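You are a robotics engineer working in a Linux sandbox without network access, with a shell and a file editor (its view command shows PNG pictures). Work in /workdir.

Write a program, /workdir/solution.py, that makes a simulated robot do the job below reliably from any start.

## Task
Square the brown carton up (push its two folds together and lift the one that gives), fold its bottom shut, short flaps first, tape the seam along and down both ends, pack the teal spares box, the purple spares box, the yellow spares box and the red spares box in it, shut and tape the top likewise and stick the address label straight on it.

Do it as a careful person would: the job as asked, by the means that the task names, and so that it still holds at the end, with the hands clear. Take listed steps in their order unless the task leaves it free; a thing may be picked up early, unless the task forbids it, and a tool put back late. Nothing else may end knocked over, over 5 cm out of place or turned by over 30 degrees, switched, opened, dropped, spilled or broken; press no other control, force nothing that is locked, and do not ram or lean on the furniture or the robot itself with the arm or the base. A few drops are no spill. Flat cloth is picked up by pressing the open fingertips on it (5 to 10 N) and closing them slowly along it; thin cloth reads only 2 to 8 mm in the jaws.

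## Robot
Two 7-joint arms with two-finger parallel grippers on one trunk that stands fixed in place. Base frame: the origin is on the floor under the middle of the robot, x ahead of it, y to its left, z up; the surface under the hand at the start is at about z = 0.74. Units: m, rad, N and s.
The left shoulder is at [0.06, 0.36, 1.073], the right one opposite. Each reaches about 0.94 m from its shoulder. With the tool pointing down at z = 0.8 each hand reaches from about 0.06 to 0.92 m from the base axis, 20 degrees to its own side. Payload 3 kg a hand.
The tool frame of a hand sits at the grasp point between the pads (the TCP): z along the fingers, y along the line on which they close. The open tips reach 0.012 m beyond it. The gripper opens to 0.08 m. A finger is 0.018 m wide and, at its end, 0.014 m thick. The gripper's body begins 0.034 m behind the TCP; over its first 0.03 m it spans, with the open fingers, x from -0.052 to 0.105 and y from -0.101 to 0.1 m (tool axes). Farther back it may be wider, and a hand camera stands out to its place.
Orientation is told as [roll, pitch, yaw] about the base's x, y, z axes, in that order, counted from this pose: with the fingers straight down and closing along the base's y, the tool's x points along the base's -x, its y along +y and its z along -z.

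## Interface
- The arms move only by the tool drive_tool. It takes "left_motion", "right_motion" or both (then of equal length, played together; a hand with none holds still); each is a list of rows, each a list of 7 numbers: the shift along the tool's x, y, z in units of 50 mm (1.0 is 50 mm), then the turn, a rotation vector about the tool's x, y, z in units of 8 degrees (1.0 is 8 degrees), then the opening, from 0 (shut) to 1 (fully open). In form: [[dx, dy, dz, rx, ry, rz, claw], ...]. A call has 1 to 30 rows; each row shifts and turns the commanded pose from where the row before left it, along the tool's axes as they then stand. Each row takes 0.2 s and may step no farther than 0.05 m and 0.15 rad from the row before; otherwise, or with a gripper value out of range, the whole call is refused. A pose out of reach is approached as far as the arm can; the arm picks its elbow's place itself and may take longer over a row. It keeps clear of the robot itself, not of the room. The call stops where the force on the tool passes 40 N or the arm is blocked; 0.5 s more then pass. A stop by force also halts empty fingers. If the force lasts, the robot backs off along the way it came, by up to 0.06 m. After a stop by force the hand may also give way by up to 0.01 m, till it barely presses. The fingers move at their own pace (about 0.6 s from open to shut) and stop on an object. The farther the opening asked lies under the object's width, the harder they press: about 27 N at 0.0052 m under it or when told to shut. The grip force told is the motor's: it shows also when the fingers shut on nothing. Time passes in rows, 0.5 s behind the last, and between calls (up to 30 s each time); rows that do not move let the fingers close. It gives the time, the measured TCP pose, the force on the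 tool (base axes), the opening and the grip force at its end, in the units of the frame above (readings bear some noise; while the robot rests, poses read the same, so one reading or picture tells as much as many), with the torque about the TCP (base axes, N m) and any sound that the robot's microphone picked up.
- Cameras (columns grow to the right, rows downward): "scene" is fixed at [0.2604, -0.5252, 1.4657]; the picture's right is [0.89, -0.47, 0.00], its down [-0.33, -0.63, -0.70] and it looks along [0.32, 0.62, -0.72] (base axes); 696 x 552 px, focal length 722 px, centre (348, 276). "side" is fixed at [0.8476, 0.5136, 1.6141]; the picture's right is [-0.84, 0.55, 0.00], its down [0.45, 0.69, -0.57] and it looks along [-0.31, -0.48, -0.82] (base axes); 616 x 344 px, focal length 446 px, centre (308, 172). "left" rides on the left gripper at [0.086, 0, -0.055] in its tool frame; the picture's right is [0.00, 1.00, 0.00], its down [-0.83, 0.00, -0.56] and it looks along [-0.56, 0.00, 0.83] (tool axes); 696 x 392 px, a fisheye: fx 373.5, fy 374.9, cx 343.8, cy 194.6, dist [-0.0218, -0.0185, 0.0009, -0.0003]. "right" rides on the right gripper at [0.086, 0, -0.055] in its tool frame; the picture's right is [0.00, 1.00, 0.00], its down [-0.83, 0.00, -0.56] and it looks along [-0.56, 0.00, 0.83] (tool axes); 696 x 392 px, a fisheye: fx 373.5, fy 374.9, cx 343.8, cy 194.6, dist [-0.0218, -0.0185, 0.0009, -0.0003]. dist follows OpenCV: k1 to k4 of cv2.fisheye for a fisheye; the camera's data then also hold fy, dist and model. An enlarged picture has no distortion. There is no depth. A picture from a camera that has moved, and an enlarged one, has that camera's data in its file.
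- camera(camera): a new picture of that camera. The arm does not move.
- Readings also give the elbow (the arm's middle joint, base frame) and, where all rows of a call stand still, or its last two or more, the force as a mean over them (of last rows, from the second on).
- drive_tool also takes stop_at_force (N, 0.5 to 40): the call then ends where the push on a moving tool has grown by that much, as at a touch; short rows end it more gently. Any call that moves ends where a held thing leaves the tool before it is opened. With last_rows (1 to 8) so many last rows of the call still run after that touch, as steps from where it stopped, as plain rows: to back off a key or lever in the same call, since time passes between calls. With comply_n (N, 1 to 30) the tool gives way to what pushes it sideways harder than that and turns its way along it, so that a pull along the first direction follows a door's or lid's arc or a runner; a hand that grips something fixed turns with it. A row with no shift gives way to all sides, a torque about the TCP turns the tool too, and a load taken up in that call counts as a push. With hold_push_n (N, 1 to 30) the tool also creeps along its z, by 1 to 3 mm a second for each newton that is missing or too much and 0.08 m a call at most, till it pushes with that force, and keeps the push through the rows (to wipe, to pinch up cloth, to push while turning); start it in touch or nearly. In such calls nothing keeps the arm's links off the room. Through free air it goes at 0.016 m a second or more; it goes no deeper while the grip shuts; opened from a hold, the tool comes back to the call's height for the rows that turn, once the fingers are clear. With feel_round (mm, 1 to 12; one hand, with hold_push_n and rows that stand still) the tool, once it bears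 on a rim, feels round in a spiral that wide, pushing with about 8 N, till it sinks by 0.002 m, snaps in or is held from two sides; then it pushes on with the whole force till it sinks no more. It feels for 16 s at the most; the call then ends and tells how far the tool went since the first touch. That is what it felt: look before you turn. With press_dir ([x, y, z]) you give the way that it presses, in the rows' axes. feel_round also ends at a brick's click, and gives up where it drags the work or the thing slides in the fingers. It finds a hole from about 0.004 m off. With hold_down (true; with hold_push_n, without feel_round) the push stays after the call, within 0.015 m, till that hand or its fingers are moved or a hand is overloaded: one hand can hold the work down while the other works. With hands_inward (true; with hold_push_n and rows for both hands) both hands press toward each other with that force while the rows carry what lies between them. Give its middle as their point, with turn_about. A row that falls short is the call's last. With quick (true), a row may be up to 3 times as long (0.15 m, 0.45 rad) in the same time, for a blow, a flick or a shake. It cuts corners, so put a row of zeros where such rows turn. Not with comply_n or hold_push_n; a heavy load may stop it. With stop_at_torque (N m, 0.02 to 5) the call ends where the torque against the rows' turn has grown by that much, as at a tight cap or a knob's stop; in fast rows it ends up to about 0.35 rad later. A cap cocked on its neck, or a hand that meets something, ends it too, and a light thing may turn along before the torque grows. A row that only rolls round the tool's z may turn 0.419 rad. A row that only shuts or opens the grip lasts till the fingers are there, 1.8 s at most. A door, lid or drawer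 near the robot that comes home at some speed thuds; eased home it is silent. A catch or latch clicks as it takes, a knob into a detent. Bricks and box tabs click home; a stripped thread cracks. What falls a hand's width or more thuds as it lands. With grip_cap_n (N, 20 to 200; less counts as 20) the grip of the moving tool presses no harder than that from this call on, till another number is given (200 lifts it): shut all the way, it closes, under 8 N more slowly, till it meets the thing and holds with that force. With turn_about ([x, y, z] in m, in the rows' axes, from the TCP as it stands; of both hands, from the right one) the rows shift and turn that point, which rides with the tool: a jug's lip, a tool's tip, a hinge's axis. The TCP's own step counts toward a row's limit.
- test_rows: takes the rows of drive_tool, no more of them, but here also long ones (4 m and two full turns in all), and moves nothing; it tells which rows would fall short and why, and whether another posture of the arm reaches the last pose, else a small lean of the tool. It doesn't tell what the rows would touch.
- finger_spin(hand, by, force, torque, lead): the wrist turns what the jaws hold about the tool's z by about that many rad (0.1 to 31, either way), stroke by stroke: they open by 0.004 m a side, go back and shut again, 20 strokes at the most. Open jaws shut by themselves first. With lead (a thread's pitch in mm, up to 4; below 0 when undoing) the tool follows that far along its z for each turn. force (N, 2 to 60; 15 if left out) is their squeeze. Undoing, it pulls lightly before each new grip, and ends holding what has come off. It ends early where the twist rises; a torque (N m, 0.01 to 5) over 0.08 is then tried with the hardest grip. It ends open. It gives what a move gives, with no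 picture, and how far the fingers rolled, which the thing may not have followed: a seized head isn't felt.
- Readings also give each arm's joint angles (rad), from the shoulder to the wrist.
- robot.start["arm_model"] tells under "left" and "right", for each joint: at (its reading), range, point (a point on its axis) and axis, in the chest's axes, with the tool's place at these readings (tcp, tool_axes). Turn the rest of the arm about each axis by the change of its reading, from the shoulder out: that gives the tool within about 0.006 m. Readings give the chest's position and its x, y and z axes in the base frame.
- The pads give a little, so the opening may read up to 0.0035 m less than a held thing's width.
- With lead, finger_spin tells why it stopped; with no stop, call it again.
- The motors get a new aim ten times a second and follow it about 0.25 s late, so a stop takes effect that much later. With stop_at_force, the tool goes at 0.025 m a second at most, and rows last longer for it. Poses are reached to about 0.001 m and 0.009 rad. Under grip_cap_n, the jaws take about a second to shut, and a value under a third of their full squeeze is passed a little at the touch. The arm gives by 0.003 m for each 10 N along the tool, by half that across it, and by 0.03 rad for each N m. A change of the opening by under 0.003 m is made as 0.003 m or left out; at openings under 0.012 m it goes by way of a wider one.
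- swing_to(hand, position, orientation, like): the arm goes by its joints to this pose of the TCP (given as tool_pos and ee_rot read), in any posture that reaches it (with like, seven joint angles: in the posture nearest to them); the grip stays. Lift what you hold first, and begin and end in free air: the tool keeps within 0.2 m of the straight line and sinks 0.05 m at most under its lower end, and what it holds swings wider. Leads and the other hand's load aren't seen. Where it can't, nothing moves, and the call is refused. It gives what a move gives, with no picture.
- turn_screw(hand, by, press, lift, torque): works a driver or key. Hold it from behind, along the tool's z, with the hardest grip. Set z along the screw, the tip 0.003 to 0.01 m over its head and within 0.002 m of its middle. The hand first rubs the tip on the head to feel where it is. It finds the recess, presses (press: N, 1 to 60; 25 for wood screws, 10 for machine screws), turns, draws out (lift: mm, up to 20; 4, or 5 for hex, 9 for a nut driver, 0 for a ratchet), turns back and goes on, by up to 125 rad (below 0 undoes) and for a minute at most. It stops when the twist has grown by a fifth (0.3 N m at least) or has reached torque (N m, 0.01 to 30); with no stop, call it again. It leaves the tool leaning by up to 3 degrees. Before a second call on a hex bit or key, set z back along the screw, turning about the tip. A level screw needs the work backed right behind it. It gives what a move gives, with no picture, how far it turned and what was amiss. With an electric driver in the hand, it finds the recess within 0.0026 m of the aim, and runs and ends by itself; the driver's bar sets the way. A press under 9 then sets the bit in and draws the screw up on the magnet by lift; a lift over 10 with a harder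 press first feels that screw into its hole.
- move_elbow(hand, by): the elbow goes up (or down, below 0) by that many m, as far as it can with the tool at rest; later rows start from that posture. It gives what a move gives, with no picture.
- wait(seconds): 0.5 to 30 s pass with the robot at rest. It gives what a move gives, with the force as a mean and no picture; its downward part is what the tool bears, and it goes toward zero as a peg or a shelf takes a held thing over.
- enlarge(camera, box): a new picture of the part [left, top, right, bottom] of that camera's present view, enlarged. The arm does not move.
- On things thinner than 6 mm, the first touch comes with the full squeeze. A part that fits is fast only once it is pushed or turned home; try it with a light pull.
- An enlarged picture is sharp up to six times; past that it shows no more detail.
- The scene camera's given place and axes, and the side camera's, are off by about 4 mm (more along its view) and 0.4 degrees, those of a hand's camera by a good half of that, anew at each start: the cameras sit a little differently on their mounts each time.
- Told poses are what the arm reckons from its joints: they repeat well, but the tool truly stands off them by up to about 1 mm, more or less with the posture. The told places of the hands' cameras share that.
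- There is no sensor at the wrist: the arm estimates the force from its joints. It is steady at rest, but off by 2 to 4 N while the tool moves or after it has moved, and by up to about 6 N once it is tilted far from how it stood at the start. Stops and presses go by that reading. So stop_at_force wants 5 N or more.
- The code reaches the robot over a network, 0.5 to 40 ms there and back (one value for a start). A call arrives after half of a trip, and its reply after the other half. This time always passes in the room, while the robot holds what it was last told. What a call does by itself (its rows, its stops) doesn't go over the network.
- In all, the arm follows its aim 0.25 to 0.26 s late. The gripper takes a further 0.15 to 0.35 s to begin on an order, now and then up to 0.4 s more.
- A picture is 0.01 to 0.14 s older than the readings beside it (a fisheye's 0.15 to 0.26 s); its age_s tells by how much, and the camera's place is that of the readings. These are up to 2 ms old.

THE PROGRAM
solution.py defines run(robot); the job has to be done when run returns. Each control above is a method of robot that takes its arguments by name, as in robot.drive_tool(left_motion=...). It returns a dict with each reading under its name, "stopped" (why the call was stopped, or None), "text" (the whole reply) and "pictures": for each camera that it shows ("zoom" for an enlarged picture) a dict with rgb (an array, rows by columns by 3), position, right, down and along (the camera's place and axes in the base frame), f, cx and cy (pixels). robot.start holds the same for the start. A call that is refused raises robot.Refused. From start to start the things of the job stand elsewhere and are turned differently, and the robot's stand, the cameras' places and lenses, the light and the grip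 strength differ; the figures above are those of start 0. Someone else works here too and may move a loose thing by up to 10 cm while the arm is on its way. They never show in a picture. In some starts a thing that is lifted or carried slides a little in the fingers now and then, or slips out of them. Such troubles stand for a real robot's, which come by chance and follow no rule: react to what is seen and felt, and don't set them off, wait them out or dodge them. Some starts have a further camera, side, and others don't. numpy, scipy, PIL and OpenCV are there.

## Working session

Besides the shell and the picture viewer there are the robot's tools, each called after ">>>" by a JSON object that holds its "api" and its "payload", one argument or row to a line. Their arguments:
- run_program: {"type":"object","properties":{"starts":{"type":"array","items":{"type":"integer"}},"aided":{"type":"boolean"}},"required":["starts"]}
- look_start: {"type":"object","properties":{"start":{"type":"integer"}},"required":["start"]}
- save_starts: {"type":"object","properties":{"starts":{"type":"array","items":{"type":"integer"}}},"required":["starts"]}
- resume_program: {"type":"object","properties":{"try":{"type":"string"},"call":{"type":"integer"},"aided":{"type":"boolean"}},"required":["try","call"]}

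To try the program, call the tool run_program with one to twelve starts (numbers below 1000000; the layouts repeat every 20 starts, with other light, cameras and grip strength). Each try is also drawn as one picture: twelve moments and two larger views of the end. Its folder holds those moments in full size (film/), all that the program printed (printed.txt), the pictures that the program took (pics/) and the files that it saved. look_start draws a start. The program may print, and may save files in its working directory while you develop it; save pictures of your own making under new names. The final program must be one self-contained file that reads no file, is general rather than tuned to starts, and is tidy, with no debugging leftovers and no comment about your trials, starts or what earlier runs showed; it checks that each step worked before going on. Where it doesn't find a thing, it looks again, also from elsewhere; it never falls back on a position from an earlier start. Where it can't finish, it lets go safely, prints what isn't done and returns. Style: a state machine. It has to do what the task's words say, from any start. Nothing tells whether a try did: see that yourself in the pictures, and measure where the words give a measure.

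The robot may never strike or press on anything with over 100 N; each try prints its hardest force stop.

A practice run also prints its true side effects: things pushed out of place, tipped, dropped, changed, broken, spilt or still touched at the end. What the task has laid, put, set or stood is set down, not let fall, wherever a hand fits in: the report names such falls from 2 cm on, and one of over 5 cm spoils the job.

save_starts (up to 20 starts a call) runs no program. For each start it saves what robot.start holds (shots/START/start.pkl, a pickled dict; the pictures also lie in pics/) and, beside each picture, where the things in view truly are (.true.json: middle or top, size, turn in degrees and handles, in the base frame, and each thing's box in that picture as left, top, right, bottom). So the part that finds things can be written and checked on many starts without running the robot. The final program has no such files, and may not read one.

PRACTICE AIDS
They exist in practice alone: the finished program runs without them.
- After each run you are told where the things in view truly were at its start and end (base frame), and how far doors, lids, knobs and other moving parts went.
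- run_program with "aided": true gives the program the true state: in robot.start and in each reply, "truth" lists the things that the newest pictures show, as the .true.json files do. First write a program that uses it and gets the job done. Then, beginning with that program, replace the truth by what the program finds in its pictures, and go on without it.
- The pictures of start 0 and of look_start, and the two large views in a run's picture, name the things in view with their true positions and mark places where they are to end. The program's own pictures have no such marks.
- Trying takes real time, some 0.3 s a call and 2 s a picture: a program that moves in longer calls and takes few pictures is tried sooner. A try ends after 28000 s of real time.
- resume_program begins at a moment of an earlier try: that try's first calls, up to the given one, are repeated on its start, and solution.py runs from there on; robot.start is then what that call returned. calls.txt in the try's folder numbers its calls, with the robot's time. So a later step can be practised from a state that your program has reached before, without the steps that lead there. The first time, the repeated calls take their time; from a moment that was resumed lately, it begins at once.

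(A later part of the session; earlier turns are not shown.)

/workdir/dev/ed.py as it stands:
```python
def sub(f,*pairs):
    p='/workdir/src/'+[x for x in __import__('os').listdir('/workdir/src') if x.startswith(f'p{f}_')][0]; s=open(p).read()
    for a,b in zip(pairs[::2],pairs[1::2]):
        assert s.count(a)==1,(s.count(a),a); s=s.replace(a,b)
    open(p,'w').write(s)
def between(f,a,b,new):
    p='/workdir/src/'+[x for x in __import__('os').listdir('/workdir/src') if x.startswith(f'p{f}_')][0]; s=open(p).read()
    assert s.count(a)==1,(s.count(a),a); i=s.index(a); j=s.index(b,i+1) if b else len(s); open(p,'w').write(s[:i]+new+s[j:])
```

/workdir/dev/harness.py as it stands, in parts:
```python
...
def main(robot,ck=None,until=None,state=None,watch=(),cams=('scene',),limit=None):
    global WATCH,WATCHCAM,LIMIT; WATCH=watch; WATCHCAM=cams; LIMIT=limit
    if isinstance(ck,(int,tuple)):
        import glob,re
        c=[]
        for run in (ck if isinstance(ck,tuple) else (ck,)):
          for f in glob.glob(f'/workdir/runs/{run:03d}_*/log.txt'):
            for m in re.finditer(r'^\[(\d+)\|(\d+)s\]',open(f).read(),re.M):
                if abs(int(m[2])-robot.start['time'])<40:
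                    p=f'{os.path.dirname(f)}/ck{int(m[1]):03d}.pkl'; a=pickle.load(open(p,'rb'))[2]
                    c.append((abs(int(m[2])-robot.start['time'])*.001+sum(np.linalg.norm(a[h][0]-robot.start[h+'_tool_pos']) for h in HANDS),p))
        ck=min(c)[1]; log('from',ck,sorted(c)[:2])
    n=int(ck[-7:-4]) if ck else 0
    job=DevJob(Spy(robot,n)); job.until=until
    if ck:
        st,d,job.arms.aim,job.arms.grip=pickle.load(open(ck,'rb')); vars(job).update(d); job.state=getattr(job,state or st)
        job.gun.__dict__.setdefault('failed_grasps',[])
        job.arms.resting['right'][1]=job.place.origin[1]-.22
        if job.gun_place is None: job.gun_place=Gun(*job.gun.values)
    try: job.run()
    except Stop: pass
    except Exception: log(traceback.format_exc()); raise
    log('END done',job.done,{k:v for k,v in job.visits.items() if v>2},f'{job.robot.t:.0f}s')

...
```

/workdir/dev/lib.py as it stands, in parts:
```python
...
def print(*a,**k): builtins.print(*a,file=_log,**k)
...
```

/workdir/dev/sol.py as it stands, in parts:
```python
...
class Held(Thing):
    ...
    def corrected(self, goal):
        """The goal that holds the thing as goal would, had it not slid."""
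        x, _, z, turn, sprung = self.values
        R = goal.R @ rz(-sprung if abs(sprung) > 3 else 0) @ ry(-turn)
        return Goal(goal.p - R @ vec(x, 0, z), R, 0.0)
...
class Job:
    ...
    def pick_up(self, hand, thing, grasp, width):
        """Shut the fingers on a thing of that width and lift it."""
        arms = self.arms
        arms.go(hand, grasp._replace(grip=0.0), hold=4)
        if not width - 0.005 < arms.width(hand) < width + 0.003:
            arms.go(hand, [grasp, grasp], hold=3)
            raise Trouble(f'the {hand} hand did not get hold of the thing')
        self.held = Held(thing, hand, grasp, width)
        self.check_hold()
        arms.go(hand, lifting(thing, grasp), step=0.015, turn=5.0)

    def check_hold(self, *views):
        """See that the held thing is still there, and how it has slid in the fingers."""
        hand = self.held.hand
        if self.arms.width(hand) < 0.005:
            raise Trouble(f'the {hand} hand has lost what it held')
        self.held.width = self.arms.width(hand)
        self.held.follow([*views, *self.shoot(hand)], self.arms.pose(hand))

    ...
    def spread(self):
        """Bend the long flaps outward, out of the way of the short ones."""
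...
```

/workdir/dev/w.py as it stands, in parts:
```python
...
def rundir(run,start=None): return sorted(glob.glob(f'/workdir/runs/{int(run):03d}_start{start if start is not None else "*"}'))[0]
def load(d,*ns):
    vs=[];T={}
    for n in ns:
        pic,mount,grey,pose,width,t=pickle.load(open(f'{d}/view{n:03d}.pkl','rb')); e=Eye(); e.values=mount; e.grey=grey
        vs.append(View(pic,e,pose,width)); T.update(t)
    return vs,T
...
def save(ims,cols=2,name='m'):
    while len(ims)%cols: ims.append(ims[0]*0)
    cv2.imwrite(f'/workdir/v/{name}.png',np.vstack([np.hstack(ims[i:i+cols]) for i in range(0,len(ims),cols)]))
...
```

>>> {"api": "resume_program", "payload": {
  "try": "111_start69",
  "call": 494,
  "aided": true
}}

```text
start 69: the program ran to its end; ended at 1611 s after 260 calls; force stops 0; side effects: none; picture: runs/112_start69/film.png
truly, at the start (base frame, m): brown carton middle [0.483, -0.061, 0.742], turned -90.0 degrees; teal spares box middle [0.356, 0.342, 0.76], turned -24.0 degrees; brown carton inside top [0.439, -0.061, 0.823], turned -90.0 degrees; purple spares box middle [0.37, 0.115, 0.761], turned -103.0 degrees; yellow spares box middle [0.444, 0.243, 0.756], turned 66.0 degrees; red spares box middle [0.545, 0.331, 0.752], turned 161.0 degrees; address label middle [0.556, 0.165, 0.815], turned -78.0 degrees; brown carton left top flap middle [0.571, -0.032, 0.748], turned to 0.0 degrees (shut 90.0, open 0.0); brown carton front top flap middle [0.575, -0.062, 0.742], turned to 0.0 degrees (shut 90.0, open 0.0); brown carton left wall middle [0.484, -0.031, 0.748], turned to 2.0 degrees (shut 90.0, open 0.0); label feeder middle [0.582, 0.17, 0.777], turned -78.0 degrees; brown carton back top flap middle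 [0.574, -0.222, 0.751], turned to 0.0 degrees (shut 90.0, open 0.0); brown carton back wall middle [0.482, -0.221, 0.751], turned to 178.0 degrees (shut 90.0, open 0.0); brown carton left bottom flap middle [0.396, -0.031, 0.748], turned to 0.0 degrees (shut 90.0, open 0.0); brown carton right top flap middle [0.57, -0.252, 0.745], turned to -0.0 degrees (shut 90.0, open 0.0); brown carton front bottom flap middle [0.392, -0.061, 0.742], turned to 0.0 degrees (shut 90.0, open 0.0)
truly, at the end (base frame, m): brown carton middle [0.437, -0.063, 0.792], turned 29.0 degrees; teal spares box middle [0.498, -0.166, 0.763], turned -151.0 degrees; brown carton inside top [0.477, -0.134, 0.748], turned 29.0 degrees; purple spares box middle [0.46, -0.097, 0.764], turned -151.0 degrees; yellow spares box middle [0.497, -0.163, 0.799], turned 29.0 degrees; red spares box middle [0.459, -0.096, 0.798], turned 30.0 degrees; address label middle [0.468, -0.095, 0.845], turned -61.0 degrees; brown carton back top flap middle [0.502, -0.167, 0.843], turned to 90.1 degrees (shut 90.0, open 0.0); brown carton back wall middle [0.522, -0.203, 0.792], turned to 92.4 degrees (shut 90.0, open 0.0); brown carton left top flap middle [0.416, -0.166, 0.839], turned to 90.0 degrees (shut 90.0, open 0.0); red tape gun middle [0.545, -0.453, 0.769], turned 15.0 degrees; label feeder middle [0.581, 0.17, 0.777], turned -78.0 degrees; brown carton right top flap middle [0.543, -0.1, 0.835], turned to 95.7 degrees (shut 90.0, open 0.0); brown carton front top flap middle [0.457, -0.098, 0.843], turned to 90.3 degrees (shut 90.0, open 0.0); brown carton left wall middle [0.382, -0.187, 0.792], turned to 87.6 degrees (shut 90.0, open 0.0); brown carton back bottom flap middle [0.502, -0.167, 0.742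], turned to 90.0 degrees (shut 90.0, open 0.0)
truly, parts that move: brown carton left top flap turns from 90 (shut) to 0 (open) degrees: 0 at the start, 0 to 145.2 on the way, 90 at the end; brown carton front top flap turns from 90 (shut) to 0 (open) degrees: 0 at the start, -34.9 to 90.3 on the way, 90.3 at the end; brown carton left wall turns from 90 (shut) to 0 (open) degrees: 2 at the start, 2 to 135 on the way, 87.6 at the end; brown carton back top flap turns from 90 (shut) to 0 (open) degrees: 0 at the start, -37.5 to 90.4 on the way, 90.1 at the end; brown carton back wall turns from 90 (shut) to 0 (open) degrees: 178 at the start, 45 to 178 on the way, 92.4 at the end; brown carton left bottom flap turns from 90 (shut) to 0 (open) degrees: 0 at the start, 0 to 160.6 on the way, 94.2 at the end; brown carton right top flap turns from 90 (shut) to 0 (open) degrees: -0 at the start, -0 to 157.1 on the way, 95.7 at the end; brown carton front bottom flap turns from 90 (shut) to 0 (open) degrees: 0 at the start, -27.8 to 90.4 on the way, 90 at the end
```

```bash
cd /workdir; dev/L | grep -v "area\|find Carton" | cut -c1-160
```

```text
== /workdir/runs/112_start69
[494|1064s] pack
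     506 find purple[0.353 0.115] [81.8] s0.63 err[-6.7 2.6 -83.2]
     506 find purple[0.354 0.117] [81.4] s0.72 err[-5.5 4.6 -83.6]
     509 near purple[0.36 0.11] [-105.0] s1.00 err[-0.2 -1.6 -90.0]
     513 held purple [-2.6 -1.1 3.1 -0.0 0.8] s1.00 true[-0.0 -0.0 1.0] tilt90
     516 held purple [-3.4 -0.9 4.4 -0.3 0.3] s1.00 true[13.0 0.0 16.0] tilt40
[522|1114s] pack
     537 near purple[0.63 0.327] [-89.7] s1.00 err[-0.4 -1.5 0.3]
     541 held purple [-2.4 -0.8 0.9 -0.0 0.2] s1.00 true[-2.0 0.0 -0.0] tilt0
     545 held purple [-2.4 -0.6 0.8 0.1 0.3] s1.00 true[-1.0 -1.0 -0.0] tilt0
     546 near Carton/Ss[0.482 -0.131] [27.0 -1.0 -1.0 0.0 -6.0 -14.0] s1.00 err[-1.4 -0.8] z0.792 yaw 27.0 ft=-15 bt=-16 bw=92 lw=88 rw=88 fb=90 lb=94
[552|1176s] pack
     567 near yellow[0.444 0.242] [-24.5] s1.00 err[-0.3 -0.6 -0.5]
     571 held yellow [-0.1 -0.9 0.8 -0.6 -0.1] s1.00 true[2.0 0.0 1.0] tilt0
     574 held yellow [0.2 -0.7 0.0 -1.8 0.0] s1.00 true[1.0 0.0 -0.0] tilt0
     575 near Carton/Ss[0.479 -0.133] [27.0 -2.0 -4.0 0.0 -21.0 -14.0] s0.81 err[-3.9 -2.5] z0.792 yaw 27.0 bt=-16 ft=-15 bw=92 rw=88 lw=88 bb=90 lb=94
    577 set_in:2099 drive_tool  stopped in row 20 (left hand): the force on the tool changed by as much as was asked; the commanded  
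[581|1224s] pack
     596 near red[0.545 0.331] [70.5] s0.94 err[-0.2 -0.1 -0.5]
     600 held red [-0.3 -0.7 -0.1 -0.3 -0.6] s1.00 true[0.0 0.0 1.0] tilt0
     603 held red [-0.5 -0.6 -0.2 -0.6 -0.9] s1.00 true[-0.0 -0.0 1.0] tilt0
     604 near Carton/Ss[0.482 -0.131] [27.0 -2.0 -1.0 0.0 -9.0 -14.0] s1.00 err[-1.5 -0.5] z0.792 yaw 27.0 ft=-15 bt=-16 bw=92 lw=88 rw=88 fb=90 lb=94
    606 set_in:2099 drive_tool  stopped in row 22 (left hand): the force on the tool changed by as much as was asked; the commanded  
[610|1279s] pack
[618|1292s] fold_short
     624 near Carton/Ss[0.483 -0.131] [27.0 -2.0 0.0 -0.0 -14.0 -15.0] s0.89 err[-0.6 -0.7] z0.792 yaw 27.0 rw=88 lw=88 bt=-16 ft=-15 lb=94 rb=90 bw=92
[633|1340s] fold_long
     639 near Carton/Ss[0.48 -0.133] [28.0 -2.0 88.0 88.0 -12.0 -13.0] s0.96 err[-0.8 -0.7] z0.792 yaw 28.0 ft=-15 bt=-16 bw=92 lt=88 rt=96 fb=90 bb=90 rw=88 lw
[646|1386s] tape
     653 near Gun[0.544 -0.453] [15.3] s0.98 err[-1.3 1.0 0.3]
     655 near Gun[0.544 -0.453] [15.5] s0.93 err[-1.4 0.9 0.5]
     661 held Gun [0.0 0.0 0.5 -0.1 1.1] s0.93 true[-1.0 -1.0 0.0] tilt0
     665 held Gun [2.1 1.2 1.5 0.8 -0.1] s0.70 true[1.0 1.0 1.0] tilt90
     667 near Carton/Ss[0.48 -0.133] [29.0 -2.0 88.0 88.0 54.0 54.0] s0.94 err[0.5 -0.9] z0.792 yaw 29.0 ft=50 bt=51 lt=89 rt=96 lw=88 bw=92 lb=94 fb=90
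     671 held Gun [2.1 0.7 1.6 0.6 -0.1] s0.96 true[1.0 1.0 1.0] tilt90
     682 held Gun [0.1 1.2 2.1 1.6 -0.4] s0.95 true[0.0 1.0 2.0] tilt91
     686 held Gun [0.1 1.1 1.7 1.3 0.1] s0.83 true[-1.0 0.0 1.0] tilt89
    693 roll:1983 drive_tool ['snap']  
     696 held Gun [0.1 1.5 2.2 2.4 1.1] s0.95 true[-1.0 -0.0 1.0] tilt91
     698 held Gun [0.2 0.5 2.2 1.8 0.2] s0.95 true[-0.0 0.0 2.0] tilt89
     704 near Gun[0.544 -0.452] [15.2] s0.98 err[-0.7 0.5 0.2]
[708|1514s] check_tape
[720|1528s] stick_label
     730 near Carton/Ss[0.479 -0.134] [29.0 -2.0 88.0 88.0 84.0 80.0] s1.00 err[-0.7 -1.2] z0.792 yaw 29.0 rt=96 rw=88 bt=90 ft=90 bw=92 lt=90 rb=90
[750|1604s] finish
      LABEL Label[0.468 -0.095] [29.4] s1.00
END done 7 {('tape', 0, 4): 3, ('right_gun', 0, 4): 4, ('lay_down', 1, 4): 3, ('pack', 1, 3): 4} 1611s
```

```bash
cd /workdir; sed -i 's/vars(job).update(d); job.state/vars(job).update(d); job.until=until; job.state/' dev/harness.py; dev/S "ck='/workdir/runs/111_start69/ck118.pkl',until='lay_down'"
```

```text
(no output)
```

>>> {"api": "resume_program", "payload": {
  "try": "111_start69",
  "call": 118,
  "aided": true
}}

```text
start 69: the program ran to its end; ended at 822 s after 249 calls; force stops 0; side effects: none; picture: runs/113_start69/film.png
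truly, at the start (base frame, m): brown carton middle [0.483, -0.061, 0.742], turned -90.0 degrees; teal spares box middle [0.356, 0.342, 0.76], turned -24.0 degrees; brown carton inside top [0.439, -0.061, 0.823], turned -90.0 degrees; purple spares box middle [0.37, 0.115, 0.761], turned -103.0 degrees; yellow spares box middle [0.444, 0.243, 0.756], turned 66.0 degrees; red spares box middle [0.545, 0.331, 0.752], turned 161.0 degrees; address label middle [0.556, 0.165, 0.815], turned -78.0 degrees; brown carton left top flap middle [0.571, -0.032, 0.748], turned to 0.0 degrees (shut 90.0, open 0.0); brown carton front top flap middle [0.575, -0.062, 0.742], turned to 0.0 degrees (shut 90.0, open 0.0); brown carton left wall middle [0.484, -0.031, 0.748], turned to 2.0 degrees (shut 90.0, open 0.0); label feeder middle [0.582, 0.17, 0.777], turned -78.0 degrees; brown carton back top flap middle [0.574, -0.222, 0.751], turned to 0.0 degrees (shut 90.0, open 0.0); brown carton back wall middle [0.482, -0.221, 0.751], turned to 178.0 degrees (shut 90.0, open 0.0); brown carton left bottom flap middle [0.396, -0.031, 0.748], turned to 0.0 degrees (shut 90.0, open 0.0); brown carton right top flap middle [0.57, -0.252, 0.745], turned to -0.0 degrees (shut 90.0, open 0.0); brown carton front bottom flap middle [0.392, -0.061, 0.742], turned to 0.0 degrees (shut 90.0, open 0.0)
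truly, at the end (base frame, m): brown carton middle [0.45, -0.054, 0.871], turned -150.0 degrees; teal spares box middle [0.356, 0.342, 0.76], turned -24.0 degrees; brown carton inside top [0.492, -0.124, 0.916], turned -150.0 degrees; purple spares box middle [0.37, 0.115, 0.761], turned -103.0 degrees; yellow spares box middle [0.444, 0.243, 0.756], turned 66.0 degrees; red spares box middle [0.545, 0.331, 0.752], turned 161.0 degrees; address label middle [0.556, 0.165, 0.815], turned -78.0 degrees; brown carton back bottom flap middle [0.507, -0.163, 0.922], turned to 90.1 degrees (shut 90.0, open 0.0); brown carton back wall middle [0.527, -0.198, 0.871], turned to 92.4 degrees (shut 90.0, open 0.0); brown carton right bottom flap middle [0.428, -0.163, 0.918], turned to 90.0 degrees (shut 90.0, open 0.0); brown carton right wall middle [0.392, -0.182, 0.871], turned to 87.6 degrees (shut 90.0, open 0.0); brown carton left bottom flap middle [0.55, -0.089, 0.913], turned to 97.8 degrees (shut 90.0, open 0.0); brown carton front bottom flap middle [0.471, -0.089, 0.922], turned to 90.3 degrees (shut 90.0, open 0.0); red tape gun middle [0.544, -0.451, 0.769], turned 15.0 degrees; label feeder middle [0.582, 0.17, 0.777], turned -78.0 degrees; brown carton back top flap middle [0.527, -0.198, 0.78], turned to 0.8 degrees (shut 90.0, open 0.0)
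truly, parts that move: brown carton left top flap turns from 90 (shut) to 0 (open) degrees: 0 at the start, 0 to 0 on the way, 0 at the end; brown carton front top flap turns from 90 (shut) to 0 (open) degrees: 0 at the start, -0.2 to 1.5 on the way, 1 at the end; brown carton left wall turns from 90 (shut) to 0 (open) degrees: 2 at the start, 2 to 135 on the way, 87.6 at the end; brown carton back top flap turns from 90 (shut) to 0 (open) degrees: 0 at the start, 0 to 0.9 on the way, 0.8 at the end; brown carton back wall turns from 90 (shut) to 0 (open) degrees: 178 at the start, 45 to 178 on the way, 92.4 at the end; brown carton left bottom flap turns from 90 (shut) to 0 (open) degrees: 0 at the start, 0 to 160.6 on the way, 97.8 at the end; brown carton right top flap turns from 90 (shut) to 0 (open) degrees: -0 at the start, -0 to 0.2 on the way, 0.2 at the end; brown carton front bottom flap turns from 90 (shut) to 0 (open) degrees: 0 at the start, -27.8 to 90.3 on the way, 90.3 at the end
tape: the tape was not cut
right_gun: stopped in row 11 (right hand): the held thing left the tool; the commanded pose is now the measured one
tape: stopped in row 12 (right hand): the held thing left the tool; the commanded pose is now the measured one
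```

```bash
cd /workdir; dev/L | grep -v "area\|find Carton" | cut -c1-160; dev/T 113 69 154 180
```

```text
== /workdir/runs/113_start69
[118|307s] tape
     125 near Gun[0.544 -0.454] [13.8] s0.97 err[-0.8 0.3 0.8]
     127 near Gun[0.544 -0.454] [13.8] s0.92 err[-0.7 0.5 0.8]
     133 held Gun [-0.0 0.0 -0.4 -0.6 1.2] s0.89 true[-0.0 0.0 0.0] tilt0
     137 held Gun [2.4 0.9 1.3 1.1 -0.2] s0.69 true[1.0 1.0 1.0] tilt91
     139 near Carton/So[0.489 -0.131] [27.0 2.0 88.0 88.0 55.0 54.0] s0.95 err[3.9 0.7] z0.871 yaw -152.0 bb=51 fb=53 rb=89 lb=98 rw=88 bw=92 lw=88
     143 held Gun [2.4 0.5 1.6 0.9 0.0] s0.96 true[1.0 0.0 1.0] tilt91
     155 held Gun [-0.4 0.9 2.5 2.3 -0.3] s0.95 true[-0.0 0.0 2.0] tilt90
     159 held Gun [-0.4 1.5 2.1 1.9 -0.4] s0.95 true[-0.0 0.0 2.0] tilt90
     161 SLID Gun [-0.4 1.5 2.1 1.9 -0.4] s0.11 true[-4.0 -4.0 2.0] tilt90
!! tape: the tape was not cut
    184 put_down:1612 drive_tool ['snap']  
     185 held Gun [-0.4 -0.1 0.9 1.2 9.1] s0.89 true[-3.0 -4.0 1.0] tilt91
     187 held Gun [-0.4 -0.5 1.5 1.1 8.2] s0.92 true[-3.0 -4.0 1.0] tilt90
     193 MOVED Gun[0.547 -0.445] [23.5] s0.96 err[-1.2 0.6 0.5]
[197|457s] right_gun
      TRUE [[0.548, -0.446, 0.769], 23.0, 0, [[0.469, -0.499, 0.769]]]
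      FALLEN [0.547 -0.446 0.77] [24.0 0.0 -1.0] [0.469 -0.499 0.77] s0.80 [(0.8, 23, 0, 0), (0.8, 23, 0, 0), (0.49, 25, -2, 67)]
      PLAN grip 0.7 [0.429 -0.516 0.77] z [0.0 0.0 -1.0] x [-0.9 -0.4 0.0]
    214 right_gun:1801 drive_tool  stopped in row 11 (right hand): the held thing left the tool; the commanded pose is now the measured 
!! right_gun: stopped in row 11 (right hand): the held thing left the tool; the commanded pose is now the measured one
[220|508s] right_gun
      TRUE [[0.55, -0.456, 0.769], 22.0, 0, [[0.469, -0.507, 0.769]]]
      FALLEN [0.548 -0.456 0.77] [22.0 0.0 -1.0] [0.469 -0.507 0.771] s0.81 [(0.81, 22, 0, 0), (0.81, 22, 0, 0), (0.49, 24, -2, 67)]
[235|542s] tape
     242 near Gun[0.548 -0.456] [22.5] s0.92 err[-1.5 0.5 0.5]
     244 near Gun[0.548 -0.455] [22.6] s0.90 err[-1.6 0.6 0.6]
     250 held Gun [0.0 -0.1 0.1 -0.2 1.1] s0.95 true[-0.0 0.0 0.0] tilt0
    251 pick_up:1588 drive_tool  stopped in row 12 (right hand): the held thing left the tool; the commanded pose is now the measured 
!! tape: stopped in row 12 (right hand): the held thing left the tool; the commanded pose is now the measured one
[256|581s] right_gun
      TRUE [[0.556, -0.426, 0.769], -26.0, 0, [[0.464, -0.4, 0.769]]]
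      FALLEN [0.555 -0.426 0.769] [-26.0 -0.0 -0.0] [0.464 -0.401 0.769] s0.84 [(0.84, -25, 0, 0), (0.84, -25, 0, 0), (0.5, -23, -2, 74)]
      PLAN grip 0.7 [0.425 -0.382 0.769] z [0.0 0.0 -1.0] x [-0.9 0.4 0.0]
[281|653s] right_gun
      TRUE [[0.549, -0.453, 0.769], 14.0, 0, [[0.463, -0.493, 0.769]]]
      FALLEN [0.548 -0.453 0.77] [15.0 0.0 -1.0] [0.463 -0.493 0.771] s0.82 [(0.82, 14, 0, 0), (0.82, 14, 0, 0), (0.49, 16, -2, 67)]
[296|685s] tape
     303 near Gun[0.548 -0.453] [15.0] s0.97 err[-0.6 0.3 1.0]
     305 near Gun[0.548 -0.453] [15.0] s0.93 err[-0.6 0.2 1.0]
     311 held Gun [-0.0 -0.3 -0.6 -0.7 1.3] s0.91 true[-0.0 -1.0 0.0] tilt0
     315 held Gun [2.4 1.0 1.7 1.1 -0.2] s0.69 true[1.0 0.0 2.0] tilt91
     317 near Carton/So[0.484 -0.129] [30.0 2.0 88.0 88.0 82.0 83.0] s0.92 err[-4.1 -3.5] z0.871 yaw -150.0 rb=90 bb=90 fb=90 lb=98 rw=88 bw=92 lw=88
     321 held Gun [2.4 0.6 1.5 1.1 0.0] s0.94 true[1.0 1.0 1.0] tilt91
     332 held Gun [0.6 0.8 1.9 2.0 -0.2] s0.95 true[0.0 1.0 2.0] tilt90
     336 held Gun [0.7 1.7 1.4 1.4 -0.4] s0.95 true[-1.0 1.0 1.0] tilt90
    342 roll:1983 drive_tool ['snap']  
     345 held Gun [0.7 1.6 1.9 1.9 0.8] s0.95 true[-0.0 -0.0 1.0] tilt91
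     347 held Gun [0.7 0.5 1.0 1.0 0.7] s0.95 true[-0.0 0.0 1.0] tilt90
     353 near Gun[0.543 -0.451] [15.2] s0.98 err[-1.1 -0.0 0.2]
[357|809s] check_tape
[367|822s] lay_down
END done 3 {('tape', 0, 4): 4, ('right_gun', 0, 4): 4} 822s
154 tape:1968 L[.453 -.075 .939] F[-1.2 .8 12.8] T[.09 .01 .4] w.0797 g.0  
156 roll:1983 R[.407 -.179 1.107] F[4.7 .4 12.6] T[-.8 .23 -.16] w.0221 g21.7 ['rip, rip, rip'] 
157 roll:1983 R[.26 -.258 1.027] F[3.4 -.2 -3.1] T[-.63 .15 .16] w.0221 g22.3  
158 roll:1983 R[.257 -.259 1.021] F[3.7 -.7 -2.2] T[-.91 .33 .07] w.0221 g21.9  
160 roll:1983 R[.237 -.269 .998] F[4.5 -2.0 -3.0] T[-.67 .4 .01] w.0242 g22.4  
162 roll:1983 R[.246 -.264 .998] F[2.2 -1.4 -3.8] T[-.57 .19 -.17] w.0242 g22.7  
163 roll:1983 R[.247 -.264 .966] F[3.4 .4 -2.8] T[-.77 .34 .06] w.0242 g22.0  
164 roll:1983 R[.243 -.266 .997] F[2.2 -.5 -5.3] T[-.45 .38 -.07] w.0242 g21.8  
165 roll:1983 R[.25 -.263 .997] F[2.5 -1.7 -3.7] T[-.8 .17 -.1] w.0242 g21.9  
166 roll:1983 R[.249 -.262 .966] F[2.7 -.7 -2.1] T[-.81 .22 -.02] w.0242 g22.2  
167 roll:1983 R[.246 -.264 .997] F[2.4 -.4 -4.2] T[-.6 .23 -.18] w.0242 g22.0  
168 roll:1983 R[.252 -.261 .997] F[.2 -2.8 -4.1] T[-.7 .44 -.1] w.0242 g22.1  
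169 roll:1983 R[.252 -.261 .965] F[-.9 -1.2 -3.2] T[-.75 .4 -.05] w.0242 g21.9  
170 roll:1983 R[.248 -.263 .997] F[2.3 -1.3 -5.0] T[-.36 .62 -.14] w.0242 g22.2  
171 roll:1983 R[.255 -.26 .997] F[-.7 -3.0 -3.2] T[-.83 .72 -.02] w.0242 g21.7 ['rip'] 
172 roll:1983 R[.255 -.26 .965] F[-.1 -2.9 -3.0] T[-.75 .5 -.04] w.0245 g21.7 ['rip'] 
173 roll:1983 R[.316 -.228 1.037] F[.7 -1.3 -3.7] T[-.58 .32 -.32] w.0245 g21.4  
174 roll:1983 R[.32 -.226 1.038] F[1.7 -.9 -2.8] T[-.79 .16 -.02] w.0245 g21.9  
175 roll:1983 R[.321 -.225 1.038] F[2.1 -1.2 -2.3] T[-.75 -.02 -.07] w.0245 g21.7  
176 roll:1983 R[.323 -.224 1.038] F[2.5 -1.2 -3.0] T[-.73 .22 -.2] w.0245 g21.8  
177 roll:1983 R[.324 -.224 1.038] F[.6 -1.3 -2.9] T[-.85 .23 -.14] w.0245 g22.2  
178 roll:1983 R[.325 -.223 1.038] F[-2.0 -3.4 -1.0] T[-.71 .44 -.32] w.0245 g22.1  
179 roll:1983 R[.327 -.222 1.038] F[-5.4 -4.7 2.1] T[-.77 .71 -.35] w.0245 g22.0  
180 roll:1983 R[.328 -.221 1.038] F[-5.5 -4.8 3.3] T[-.83 .45 -.39] w.0247 g21.9  
```

```bash
cd /workdir/dev; cat > t1.py <<'E'
from w import *
d=rundir(113,69)
vs,T=load(d,159,161)
save([cv2.resize(v.picture['rgb'][...,::-1],None,fx=1.2,fy=1.2) for v in vs])
for n in (155,159,161): print(load(d,n)[1].get('red tape gun'))
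E
python3 t1.py; ls ../runs/113_start69/film | head -20
```

```text
{'name': 'red tape gun', 'centre': [0.582, -0.082, 1.081], 'size': [0.307, 0.125, 0.058], 'yaw': 31.0, 'tilt': 90, 'foot_top_z': [0.922, 1.24], 'handles': [[0.56, -0.094, 1.172]]}
{'name': 'red tape gun', 'centre': [0.285, -0.243, 1.029], 'size': [0.307, 0.125, 0.058], 'yaw': 27.0, 'tilt': 90, 'foot_top_z': [0.922, 1.136], 'handles': [[0.202, -0.287, 1.041]]}
{'name': 'red tape gun', 'centre': [0.267, -0.252, 1.0], 'size': [0.307, 0.125, 0.058], 'yaw': 30.0, 'tilt': 90, 'foot_top_z': [0.876, 1.124], 'handles': [[0.188, -0.297, 1.026]]}
00_0s.png
01_22s.png
02_47s.png
03_78s.png
04_146s.png
05_185s.png
06_253s.png
07_332s.png
08_411s.png
09_539s.png
10_674s.png
11_822s.png
```

View /workdir/v/m.png

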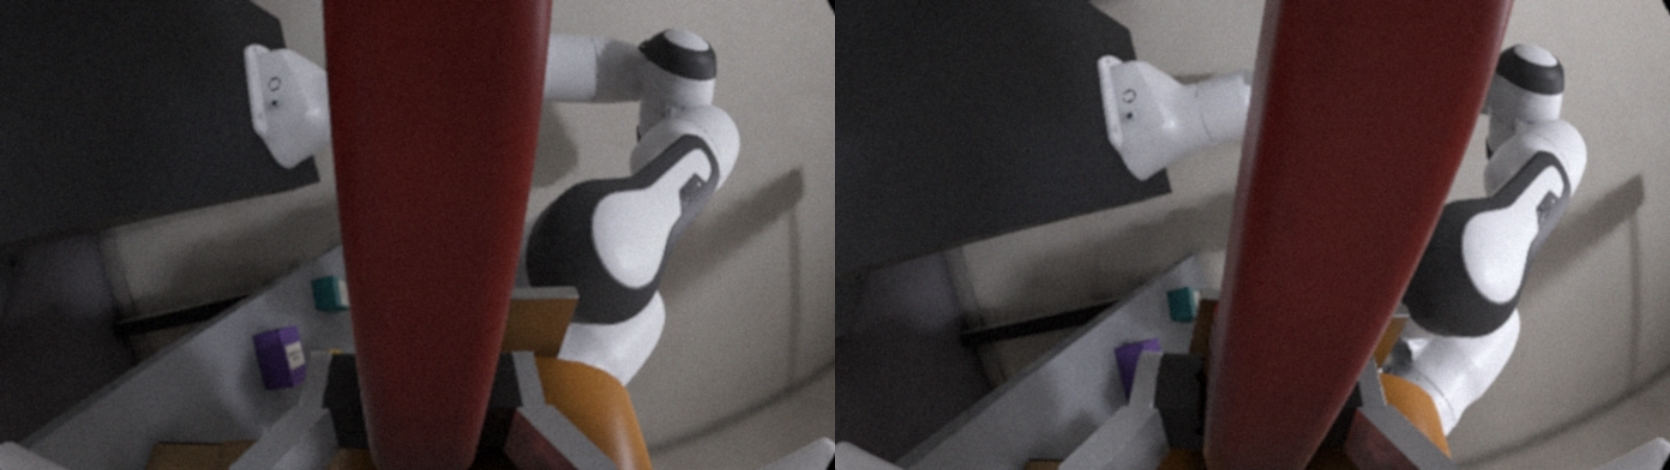

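```bash
cd /workdir; grep -l grip_cap dev/* 2>/dev/null | head; cat > solution.py <<'E'
def run(robot):
    z=[0,0,0,0,0,0]
    for cap in (None,40,80,150,200):
        kw={} if cap is None else {'grip_cap_n':cap}
        robot.drive_tool(right_motion=[z+[0.5]]*4)
        r=robot.drive_tool(right_motion=[z+[0]]*12,**kw)
        print(cap,r['right_grip_width'],r['right_gripper_force'])
E
```

```text
(no output)
```

>>> {"api": "run_program", "payload": {
  "starts": [69]
}}

```text
start 69: the program ran to its end; ended at 26 s after 10 calls; force stops 0; side effects: none; picture: runs/114_start69/film.png
truly, at the start (base frame, m): brown carton middle [0.483, -0.061, 0.742], turned -90.0 degrees; teal spares box middle [0.356, 0.342, 0.76], turned -24.0 degrees; brown carton inside top [0.439, -0.061, 0.823], turned -90.0 degrees; purple spares box middle [0.37, 0.115, 0.761], turned -103.0 degrees; yellow spares box middle [0.444, 0.243, 0.756], turned 66.0 degrees; red spares box middle [0.545, 0.331, 0.752], turned 161.0 degrees; address label middle [0.556, 0.165, 0.815], turned -78.0 degrees; brown carton left top flap middle [0.571, -0.032, 0.748], turned to 0.0 degrees (shut 90.0, open 0.0); brown carton front top flap middle [0.575, -0.062, 0.742], turned to 0.0 degrees (shut 90.0, open 0.0); brown carton left wall middle [0.484, -0.031, 0.748], turned to 2.0 degrees (shut 90.0, open 0.0); label feeder middle [0.582, 0.17, 0.777], turned -78.0 degrees; brown carton back top flap middle [0.574, -0.222, 0.751], turned to 0.0 degrees (shut 90.0, open 0.0); brown carton back wall middle [0.482, -0.221, 0.751], turned to 178.0 degrees (shut 90.0, open 0.0); brown carton left bottom flap middle [0.396, -0.031, 0.748], turned to 0.0 degrees (shut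 90.0, open 0.0); brown carton right top flap middle [0.57, -0.252, 0.745], turned to -0.0 degrees (shut 90.0, open 0.0); brown carton front bottom flap middle [0.392, -0.061, 0.742], turned to 0.0 degrees (shut 90.0, open 0.0)
truly, at the end (base frame, m): brown carton middle [0.483, -0.061, 0.742], turned -90.0 degrees; teal spares box middle [0.356, 0.342, 0.76], turned -24.0 degrees; brown carton inside top [0.439, -0.061, 0.823], turned -90.0 degrees; purple spares box middle [0.37, 0.115, 0.761], turned -103.0 degrees; yellow spares box middle [0.444, 0.243, 0.756], turned 66.0 degrees; red spares box middle [0.545, 0.331, 0.752], turned 161.0 degrees; address label middle [0.556, 0.165, 0.815], turned -78.0 degrees; brown carton left top flap middle [0.571, -0.032, 0.748], turned to 0.0 degrees (shut 90.0, open 0.0); brown carton front top flap middle [0.575, -0.062, 0.742], turned to 0.0 degrees (shut 90.0, open 0.0); brown carton left wall middle [0.484, -0.031, 0.748], turned to 2.0 degrees (shut 90.0, open 0.0); label feeder middle [0.582, 0.17, 0.777], turned -78.0 degrees; brown carton back top flap middle [0.574, -0.222, 0.751], turned to 0.0 degrees (shut 90.0, open 0.0); brown carton back wall middle [0.482, -0.221, 0.751], turned to 178.0 degrees (shut 90.0, open 0.0); brown carton left bottom flap middle [0.396, -0.031, 0.748], turned to 0.0 degrees (shut 90.0, open 0.0); brown carton right top flap middle [0.57, -0.252, 0.745], turned to -0.0 degrees (shut 90.0, open 0.0); brown carton front bottom flap middle [0.392, -0.061, 0.742], turned to 0.0 degrees (shut 90.0, open 0.0)
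truly, parts that move: brown carton left top flap turns from 90 (shut) to 0 (open) degrees: 0 at the start, 0 to 0 on the way, 0 at the end; brown carton front top flap turns from 90 (shut) to 0 (open) degrees: 0 at the start, 0 to 0 on the way, 0 at the end; brown carton left wall turns from 90 (shut) to 0 (open) degrees: 2 at the start, 2 to 2 on the way, 2 at the end; brown carton back top flap turns from 90 (shut) to 0 (open) degrees: 0 at the start, 0 to 0 on the way, 0 at the end; brown carton back wall turns from 90 (shut) to 0 (open) degrees: 178 at the start, 178 to 178 on the way, 178 at the end; brown carton left bottom flap turns from 90 (shut) to 0 (open) degrees: 0 at the start, 0 to 0 on the way, 0 at the end; brown carton right top flap turns from 90 (shut) to 0 (open) degrees: -0 at the start, -0 to -0 on the way, -0 at the end; brown carton front bottom flap turns from 90 (shut) to 0 (open) degrees: 0 at the start, 0 to 0 on the way, 0 at the end
None 0.0 16.9
40 0.0 17.1
80 0.0 17.4
150 0.0 17.6
200 0.0 17.1
```

```bash
cd /workdir/dev; cat > e1.py <<'E'
from ed import *
between(3,'''        guesses = [(0, turn) for turn''','''            fit([self], views, reaches=(24''','''        guesses = [(0, turn, 0) for turn in (0, 20, -20, 40, -40)]
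        long_handle = isinstance(self.thing, Gun)       # one view shows no short slide along it
        if long_handle:
            guesses[1:1] = (0, 0, 8), (0, 0, -8)
            guesses += [(x - before[0], 0, 0) for x in np.arange(-0.12, 0, 0.01)]
        for slide, turn, sprung in guesses:
            self.values[:] = self.prior[:] = before + (slide, 0, 0, turn, sprung)
            self.spread[0] = 0.0001 if long_handle and len(views) == 1 and not slide else 0.005
''')
E
python3 e1.py; cd ..; dev/S "ck='/workdir/runs/111_start69/ck118.pkl',until='lay_down'"
```

```text
(no output)
```

>>> {"api": "resume_program", "payload": {
  "try": "111_start69",
  "call": 118,
  "aided": true
}}

```text
start 69: the program ran to its end; ended at 546 s after 113 calls; force stops 0; side effects: none; picture: runs/115_start69/film.png
truly, at the start (base frame, m): brown carton middle [0.483, -0.061, 0.742], turned -90.0 degrees; teal spares box middle [0.356, 0.342, 0.76], turned -24.0 degrees; brown carton inside top [0.439, -0.061, 0.823], turned -90.0 degrees; purple spares box middle [0.37, 0.115, 0.761], turned -103.0 degrees; yellow spares box middle [0.444, 0.243, 0.756], turned 66.0 degrees; red spares box middle [0.545, 0.331, 0.752], turned 161.0 degrees; address label middle [0.556, 0.165, 0.815], turned -78.0 degrees; brown carton left top flap middle [0.571, -0.032, 0.748], turned to 0.0 degrees (shut 90.0, open 0.0); brown carton front top flap middle [0.575, -0.062, 0.742], turned to 0.0 degrees (shut 90.0, open 0.0); brown carton left wall middle [0.484, -0.031, 0.748], turned to 2.0 degrees (shut 90.0, open 0.0); label feeder middle [0.582, 0.17, 0.777], turned -78.0 degrees; brown carton back top flap middle [0.574, -0.222, 0.751], turned to 0.0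 degrees (shut 90.0, open 0.0); brown carton back wall middle [0.482, -0.221, 0.751], turned to 178.0 degrees (shut 90.0, open 0.0); brown carton left bottom flap middle [0.396, -0.031, 0.748], turned to 0.0 degrees (shut 90.0, open 0.0); brown carton right top flap middle [0.57, -0.252, 0.745], turned to -0.0 degrees (shut 90.0, open 0.0); brown carton front bottom flap middle [0.392, -0.061, 0.742], turned to 0.0 degrees (shut 90.0, open 0.0)
truly, at the end (base frame, m): brown carton middle [0.45, -0.058, 0.871], turned -152.0 degrees; teal spares box middle [0.356, 0.342, 0.76], turned -24.0 degrees; brown carton inside top [0.488, -0.13, 0.916], turned -152.0 degrees; purple spares box middle [0.37, 0.115, 0.761], turned -103.0 degrees; yellow spares box middle [0.444, 0.243, 0.756], turned 66.0 degrees; red spares box middle [0.545, 0.331, 0.752], turned 161.0 degrees; address label middle [0.556, 0.165, 0.815], turned -78.0 degrees; brown carton back bottom flap middle [0.501, -0.17, 0.922], turned to 90.2 degrees (shut 90.0, open 0.0); brown carton back wall middle [0.52, -0.206, 0.871], turned to 92.3 degrees (shut 90.0, open 0.0); brown carton right bottom flap middle [0.423, -0.166, 0.917], turned to 91.7 degrees (shut 90.0, open 0.0); brown carton left bottom flap middle [0.548, -0.097, 0.913], turned to 97.9 degrees (shut 90.0, open 0.0); brown carton front bottom flap middle [0.469, -0.094, 0.922], turned to 90.5 degrees (shut 90.0, open 0.0); brown carton right wall middle [0.386, -0.184, 0.871], turned to 87.7 degrees (shut 90.0, open 0.0); red tape gun middle [0.548, -0.453, 0.769], turned 15.0 degrees; label feeder middle [0.582, 0.17, 0.777], turned -78.0 degrees; brown carton back top flap middle [0.52, -0.205, 0.78], turned to 1.2 degrees (shut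 90.0, open 0.0)
truly, parts that move: brown carton left top flap turns from 90 (shut) to 0 (open) degrees: 0 at the start, 0 to 0 on the way, 0 at the end; brown carton front top flap turns from 90 (shut) to 0 (open) degrees: 0 at the start, -0.8 to 0.7 on the way, 0.5 at the end; brown carton left wall turns from 90 (shut) to 0 (open) degrees: 2 at the start, 2 to 87.7 on the way, 87.7 at the end; brown carton back top flap turns from 90 (shut) to 0 (open) degrees: 0 at the start, 0 to 1.2 on the way, 1.2 at the end; brown carton back wall turns from 90 (shut) to 0 (open) degrees: 178 at the start, 92.3 to 178 on the way, 92.3 at the end; brown carton left bottom flap turns from 90 (shut) to 0 (open) degrees: 0 at the start, 0 to 98 on the way, 97.9 at the end; brown carton right top flap turns from 90 (shut) to 0 (open) degrees: -0 at the start, -0 to 0.2 on the way, 0.2 at the end; brown carton front bottom flap turns from 90 (shut) to 0 (open) degrees: 0 at the start, 0 to 90.5 on the way, 90.5 at the end
```

```bash
cd /workdir; dev/L | grep -v "area\|find Carton" | cut -c1-160; dev/T 115 69 154 180
```

```text
== /workdir/runs/115_start69
[118|307s] tape
     125 near Gun[0.544 -0.454] [13.7] s0.98 err[-0.7 0.4 0.7]
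     127 near Gun[0.544 -0.454] [13.8] s0.92 err[-0.6 0.5 0.8]
     133 held Gun [-0.0 -0.3 -0.1 -0.5 0.9] s0.92 true[-0.0 -0.0 1.0] tilt0
     137 held Gun [2.3 1.1 1.3 0.7 -0.2] s0.68 true[0.0 1.0 1.0] tilt90
     139 near Carton/So[0.488 -0.131] [28.0 2.0 88.0 87.0 56.0 54.0] s0.95 err[3.0 0.6] z0.871 yaw -152.0 bb=51 fb=53 rb=89 lb=98 rw=88 bw=92 lw=88
     143 held Gun [2.3 0.7 1.4 0.5 0.1] s0.95 true[1.0 0.0 1.0] tilt91
     154 held Gun [0.3 0.7 2.0 1.5 -0.3] s0.95 true[-1.0 1.0 1.0] tilt90
     158 held Gun [0.4 1.4 2.1 0.9 -0.3] s0.95 true[-0.0 0.0 1.0] tilt90
     160 held Gun [0.4 0.8 0.7 2.2 6.1] s0.92 true[-4.0 -4.0 1.0] tilt90
    166 roll:1984 drive_tool ['snap']  
     169 held Gun [0.4 0.2 2.0 2.3 9.2] s0.92 true[-4.0 -5.0 1.0] tilt91
     171 held Gun [0.4 -0.2 2.6 2.5 9.2] s0.90 true[-4.0 -4.0 2.0] tilt89
     177 MOVED Gun[0.542 -0.449] [24.2] s0.96 err[-0.9 0.6 0.2]
[181|434s] right_gun
      TRUE [[0.543, -0.45, 0.769], 24.0, 0, [[0.464, -0.503, 0.769]]]
      FALLEN [0.542 -0.449 0.77] [24.0 0.0 -1.0] [0.464 -0.503 0.771] s0.80 [(0.8, 24, 0, 0), (0.8, 24, 0, 0), (0.48, 26, -2, 68)]
      PLAN grip 0.7 [0.425 -0.521 0.771] z [0.0 0.0 -1.0] x [-0.9 -0.4 0.0]
[206|504s] right_gun
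      TRUE [[0.548, -0.453, 0.769], 15.0, 0, [[0.462, -0.493, 0.769]]]
      FALLEN [0.547 -0.452 0.77] [15.0 0.0 -1.0] [0.462 -0.493 0.77] s0.81 [(0.81, 15, 0, 0), (0.81, 15, 0, 0), (0.49, 16, -2, 67)]
[221|535s] check_tape
[231|546s] lay_down
END done 3 {} 546s
155 roll:1984 R[.407 -.177 1.107] F[4.5 .5 15.6] T[-.58 .25 .05] w.0221 g21.6 ['rip, rip, rip'] 
156 roll:1984 R[.261 -.256 1.028] F[3.0 .4 -3.7] T[-.64 .39 .01] w.0221 g21.7  
157 roll:1984 R[.258 -.257 1.021] F[4.1 -1.1 -2.6] T[-.8 .3 .07] w.0221 g22.0  
159 roll:1984 R[.238 -.268 .998] F[3.7 .3 -4.0] T[-.47 .21 .0] w.024 g21.9  
161 roll:1984 R[.246 -.261 .998] F[-.3 -2.5 -3.6] T[-.75 .63 -.03] w.0245 g21.9 ['rip'] 
162 roll:1984 R[.246 -.262 .966] F[-.3 -2.7 -3.6] T[-.79 .65 -.1] w.0245 g22.3 ['rip'] 
163 roll:1984 R[.308 -.228 1.038] F[2.4 -.2 -3.6] T[-.71 .39 -.11] w.0245 g22.3  
164 roll:1984 R[.31 -.226 1.038] F[2.4 .3 -2.5] T[-.63 .11 .02] w.0245 g22.0  
165 roll:1984 R[.312 -.226 1.038] F[2.0 -.2 -3.2] T[-.6 .23 -.12] w.0245 g21.6  
166 roll:1984 R[.314 -.225 1.038] F[.7 -1.5 -3.8] T[-.75 .44 -.14] w.0245 g22.2 ['snap'] 
167 roll:1984 R[.282 -.241 1.039] F[2.6 -1.0 -3.6] T[-.61 .3 -.25] w.0245 g22.3  
168 tape:1975 L[.453 -.076 1.038] F[.3 .6 -.6] T[.03 .03 .18] w.0799 g.1 R[.345 -.36 1.04] F[2.3 .1 -3.8] T[-.44 .35 -.06] w.0245 g22.1  
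170 put_down:1616 R[.62 -.39 .939] F[2.6 -.3 -3.8] T[-.52 .09 -.13] w.0245 g21.7  
172 put_down:1620 R[.533 -.467 .806] F[.0 1.0 -1.0] T[-.42 -.17 -.04] w.0221 g21.5  
173 put_down:1621 R[.522 -.477 .773] F[.7 .3 -1.3] T[-.33 -.17 .09] w.0221 g21.5  
174 put_down:1622 R[.522 -.477 .774] F[.8 .7 .2] T[-.11 -.13 .02] w.0559 g.1  
175 put_down:1625 R[.518 -.478 .853] F[1.7 .2 -1.2] T[-.14 -.03 -.03] w.0559 g.0  
176 look:1494 R[.52 -.439 .957] F[2.0 .1 -.5] T[-.25 -.03 .0] w.0799 g.1  
178 rest:269 L[.454 -.076 1.07] F[1.2 .7 -.8] T[-.18 -.09 .04] w.0799 g.1  
179 rest:271 L[.54 .3 1.09] F[-.1 .0 .7] T[-.06 -.07 -.01] w.0799 g.2  
180 rest:269 R[.521 -.44 1.072] F[-.1 .1 -.2] T[-.04 -.1 .0] w.0799 g.0  
```

```bash
cd /workdir/dev; cat > e1.py <<'E'
from ed import *
sub(5,'''        self.check_hold()
        arms.go(held.hand, [held.corrected(goal) for goal in way[:-1]]''','''        self.check_hold()
        held.values[4] = 0.0            # what has sprung in the jaws springs back on the table
        arms.go(held.hand, [held.corrected(goal) for goal in way[:-1]]''')
E
python3 e1.py; cd ..; dev/S
```

```text
(no output)
```

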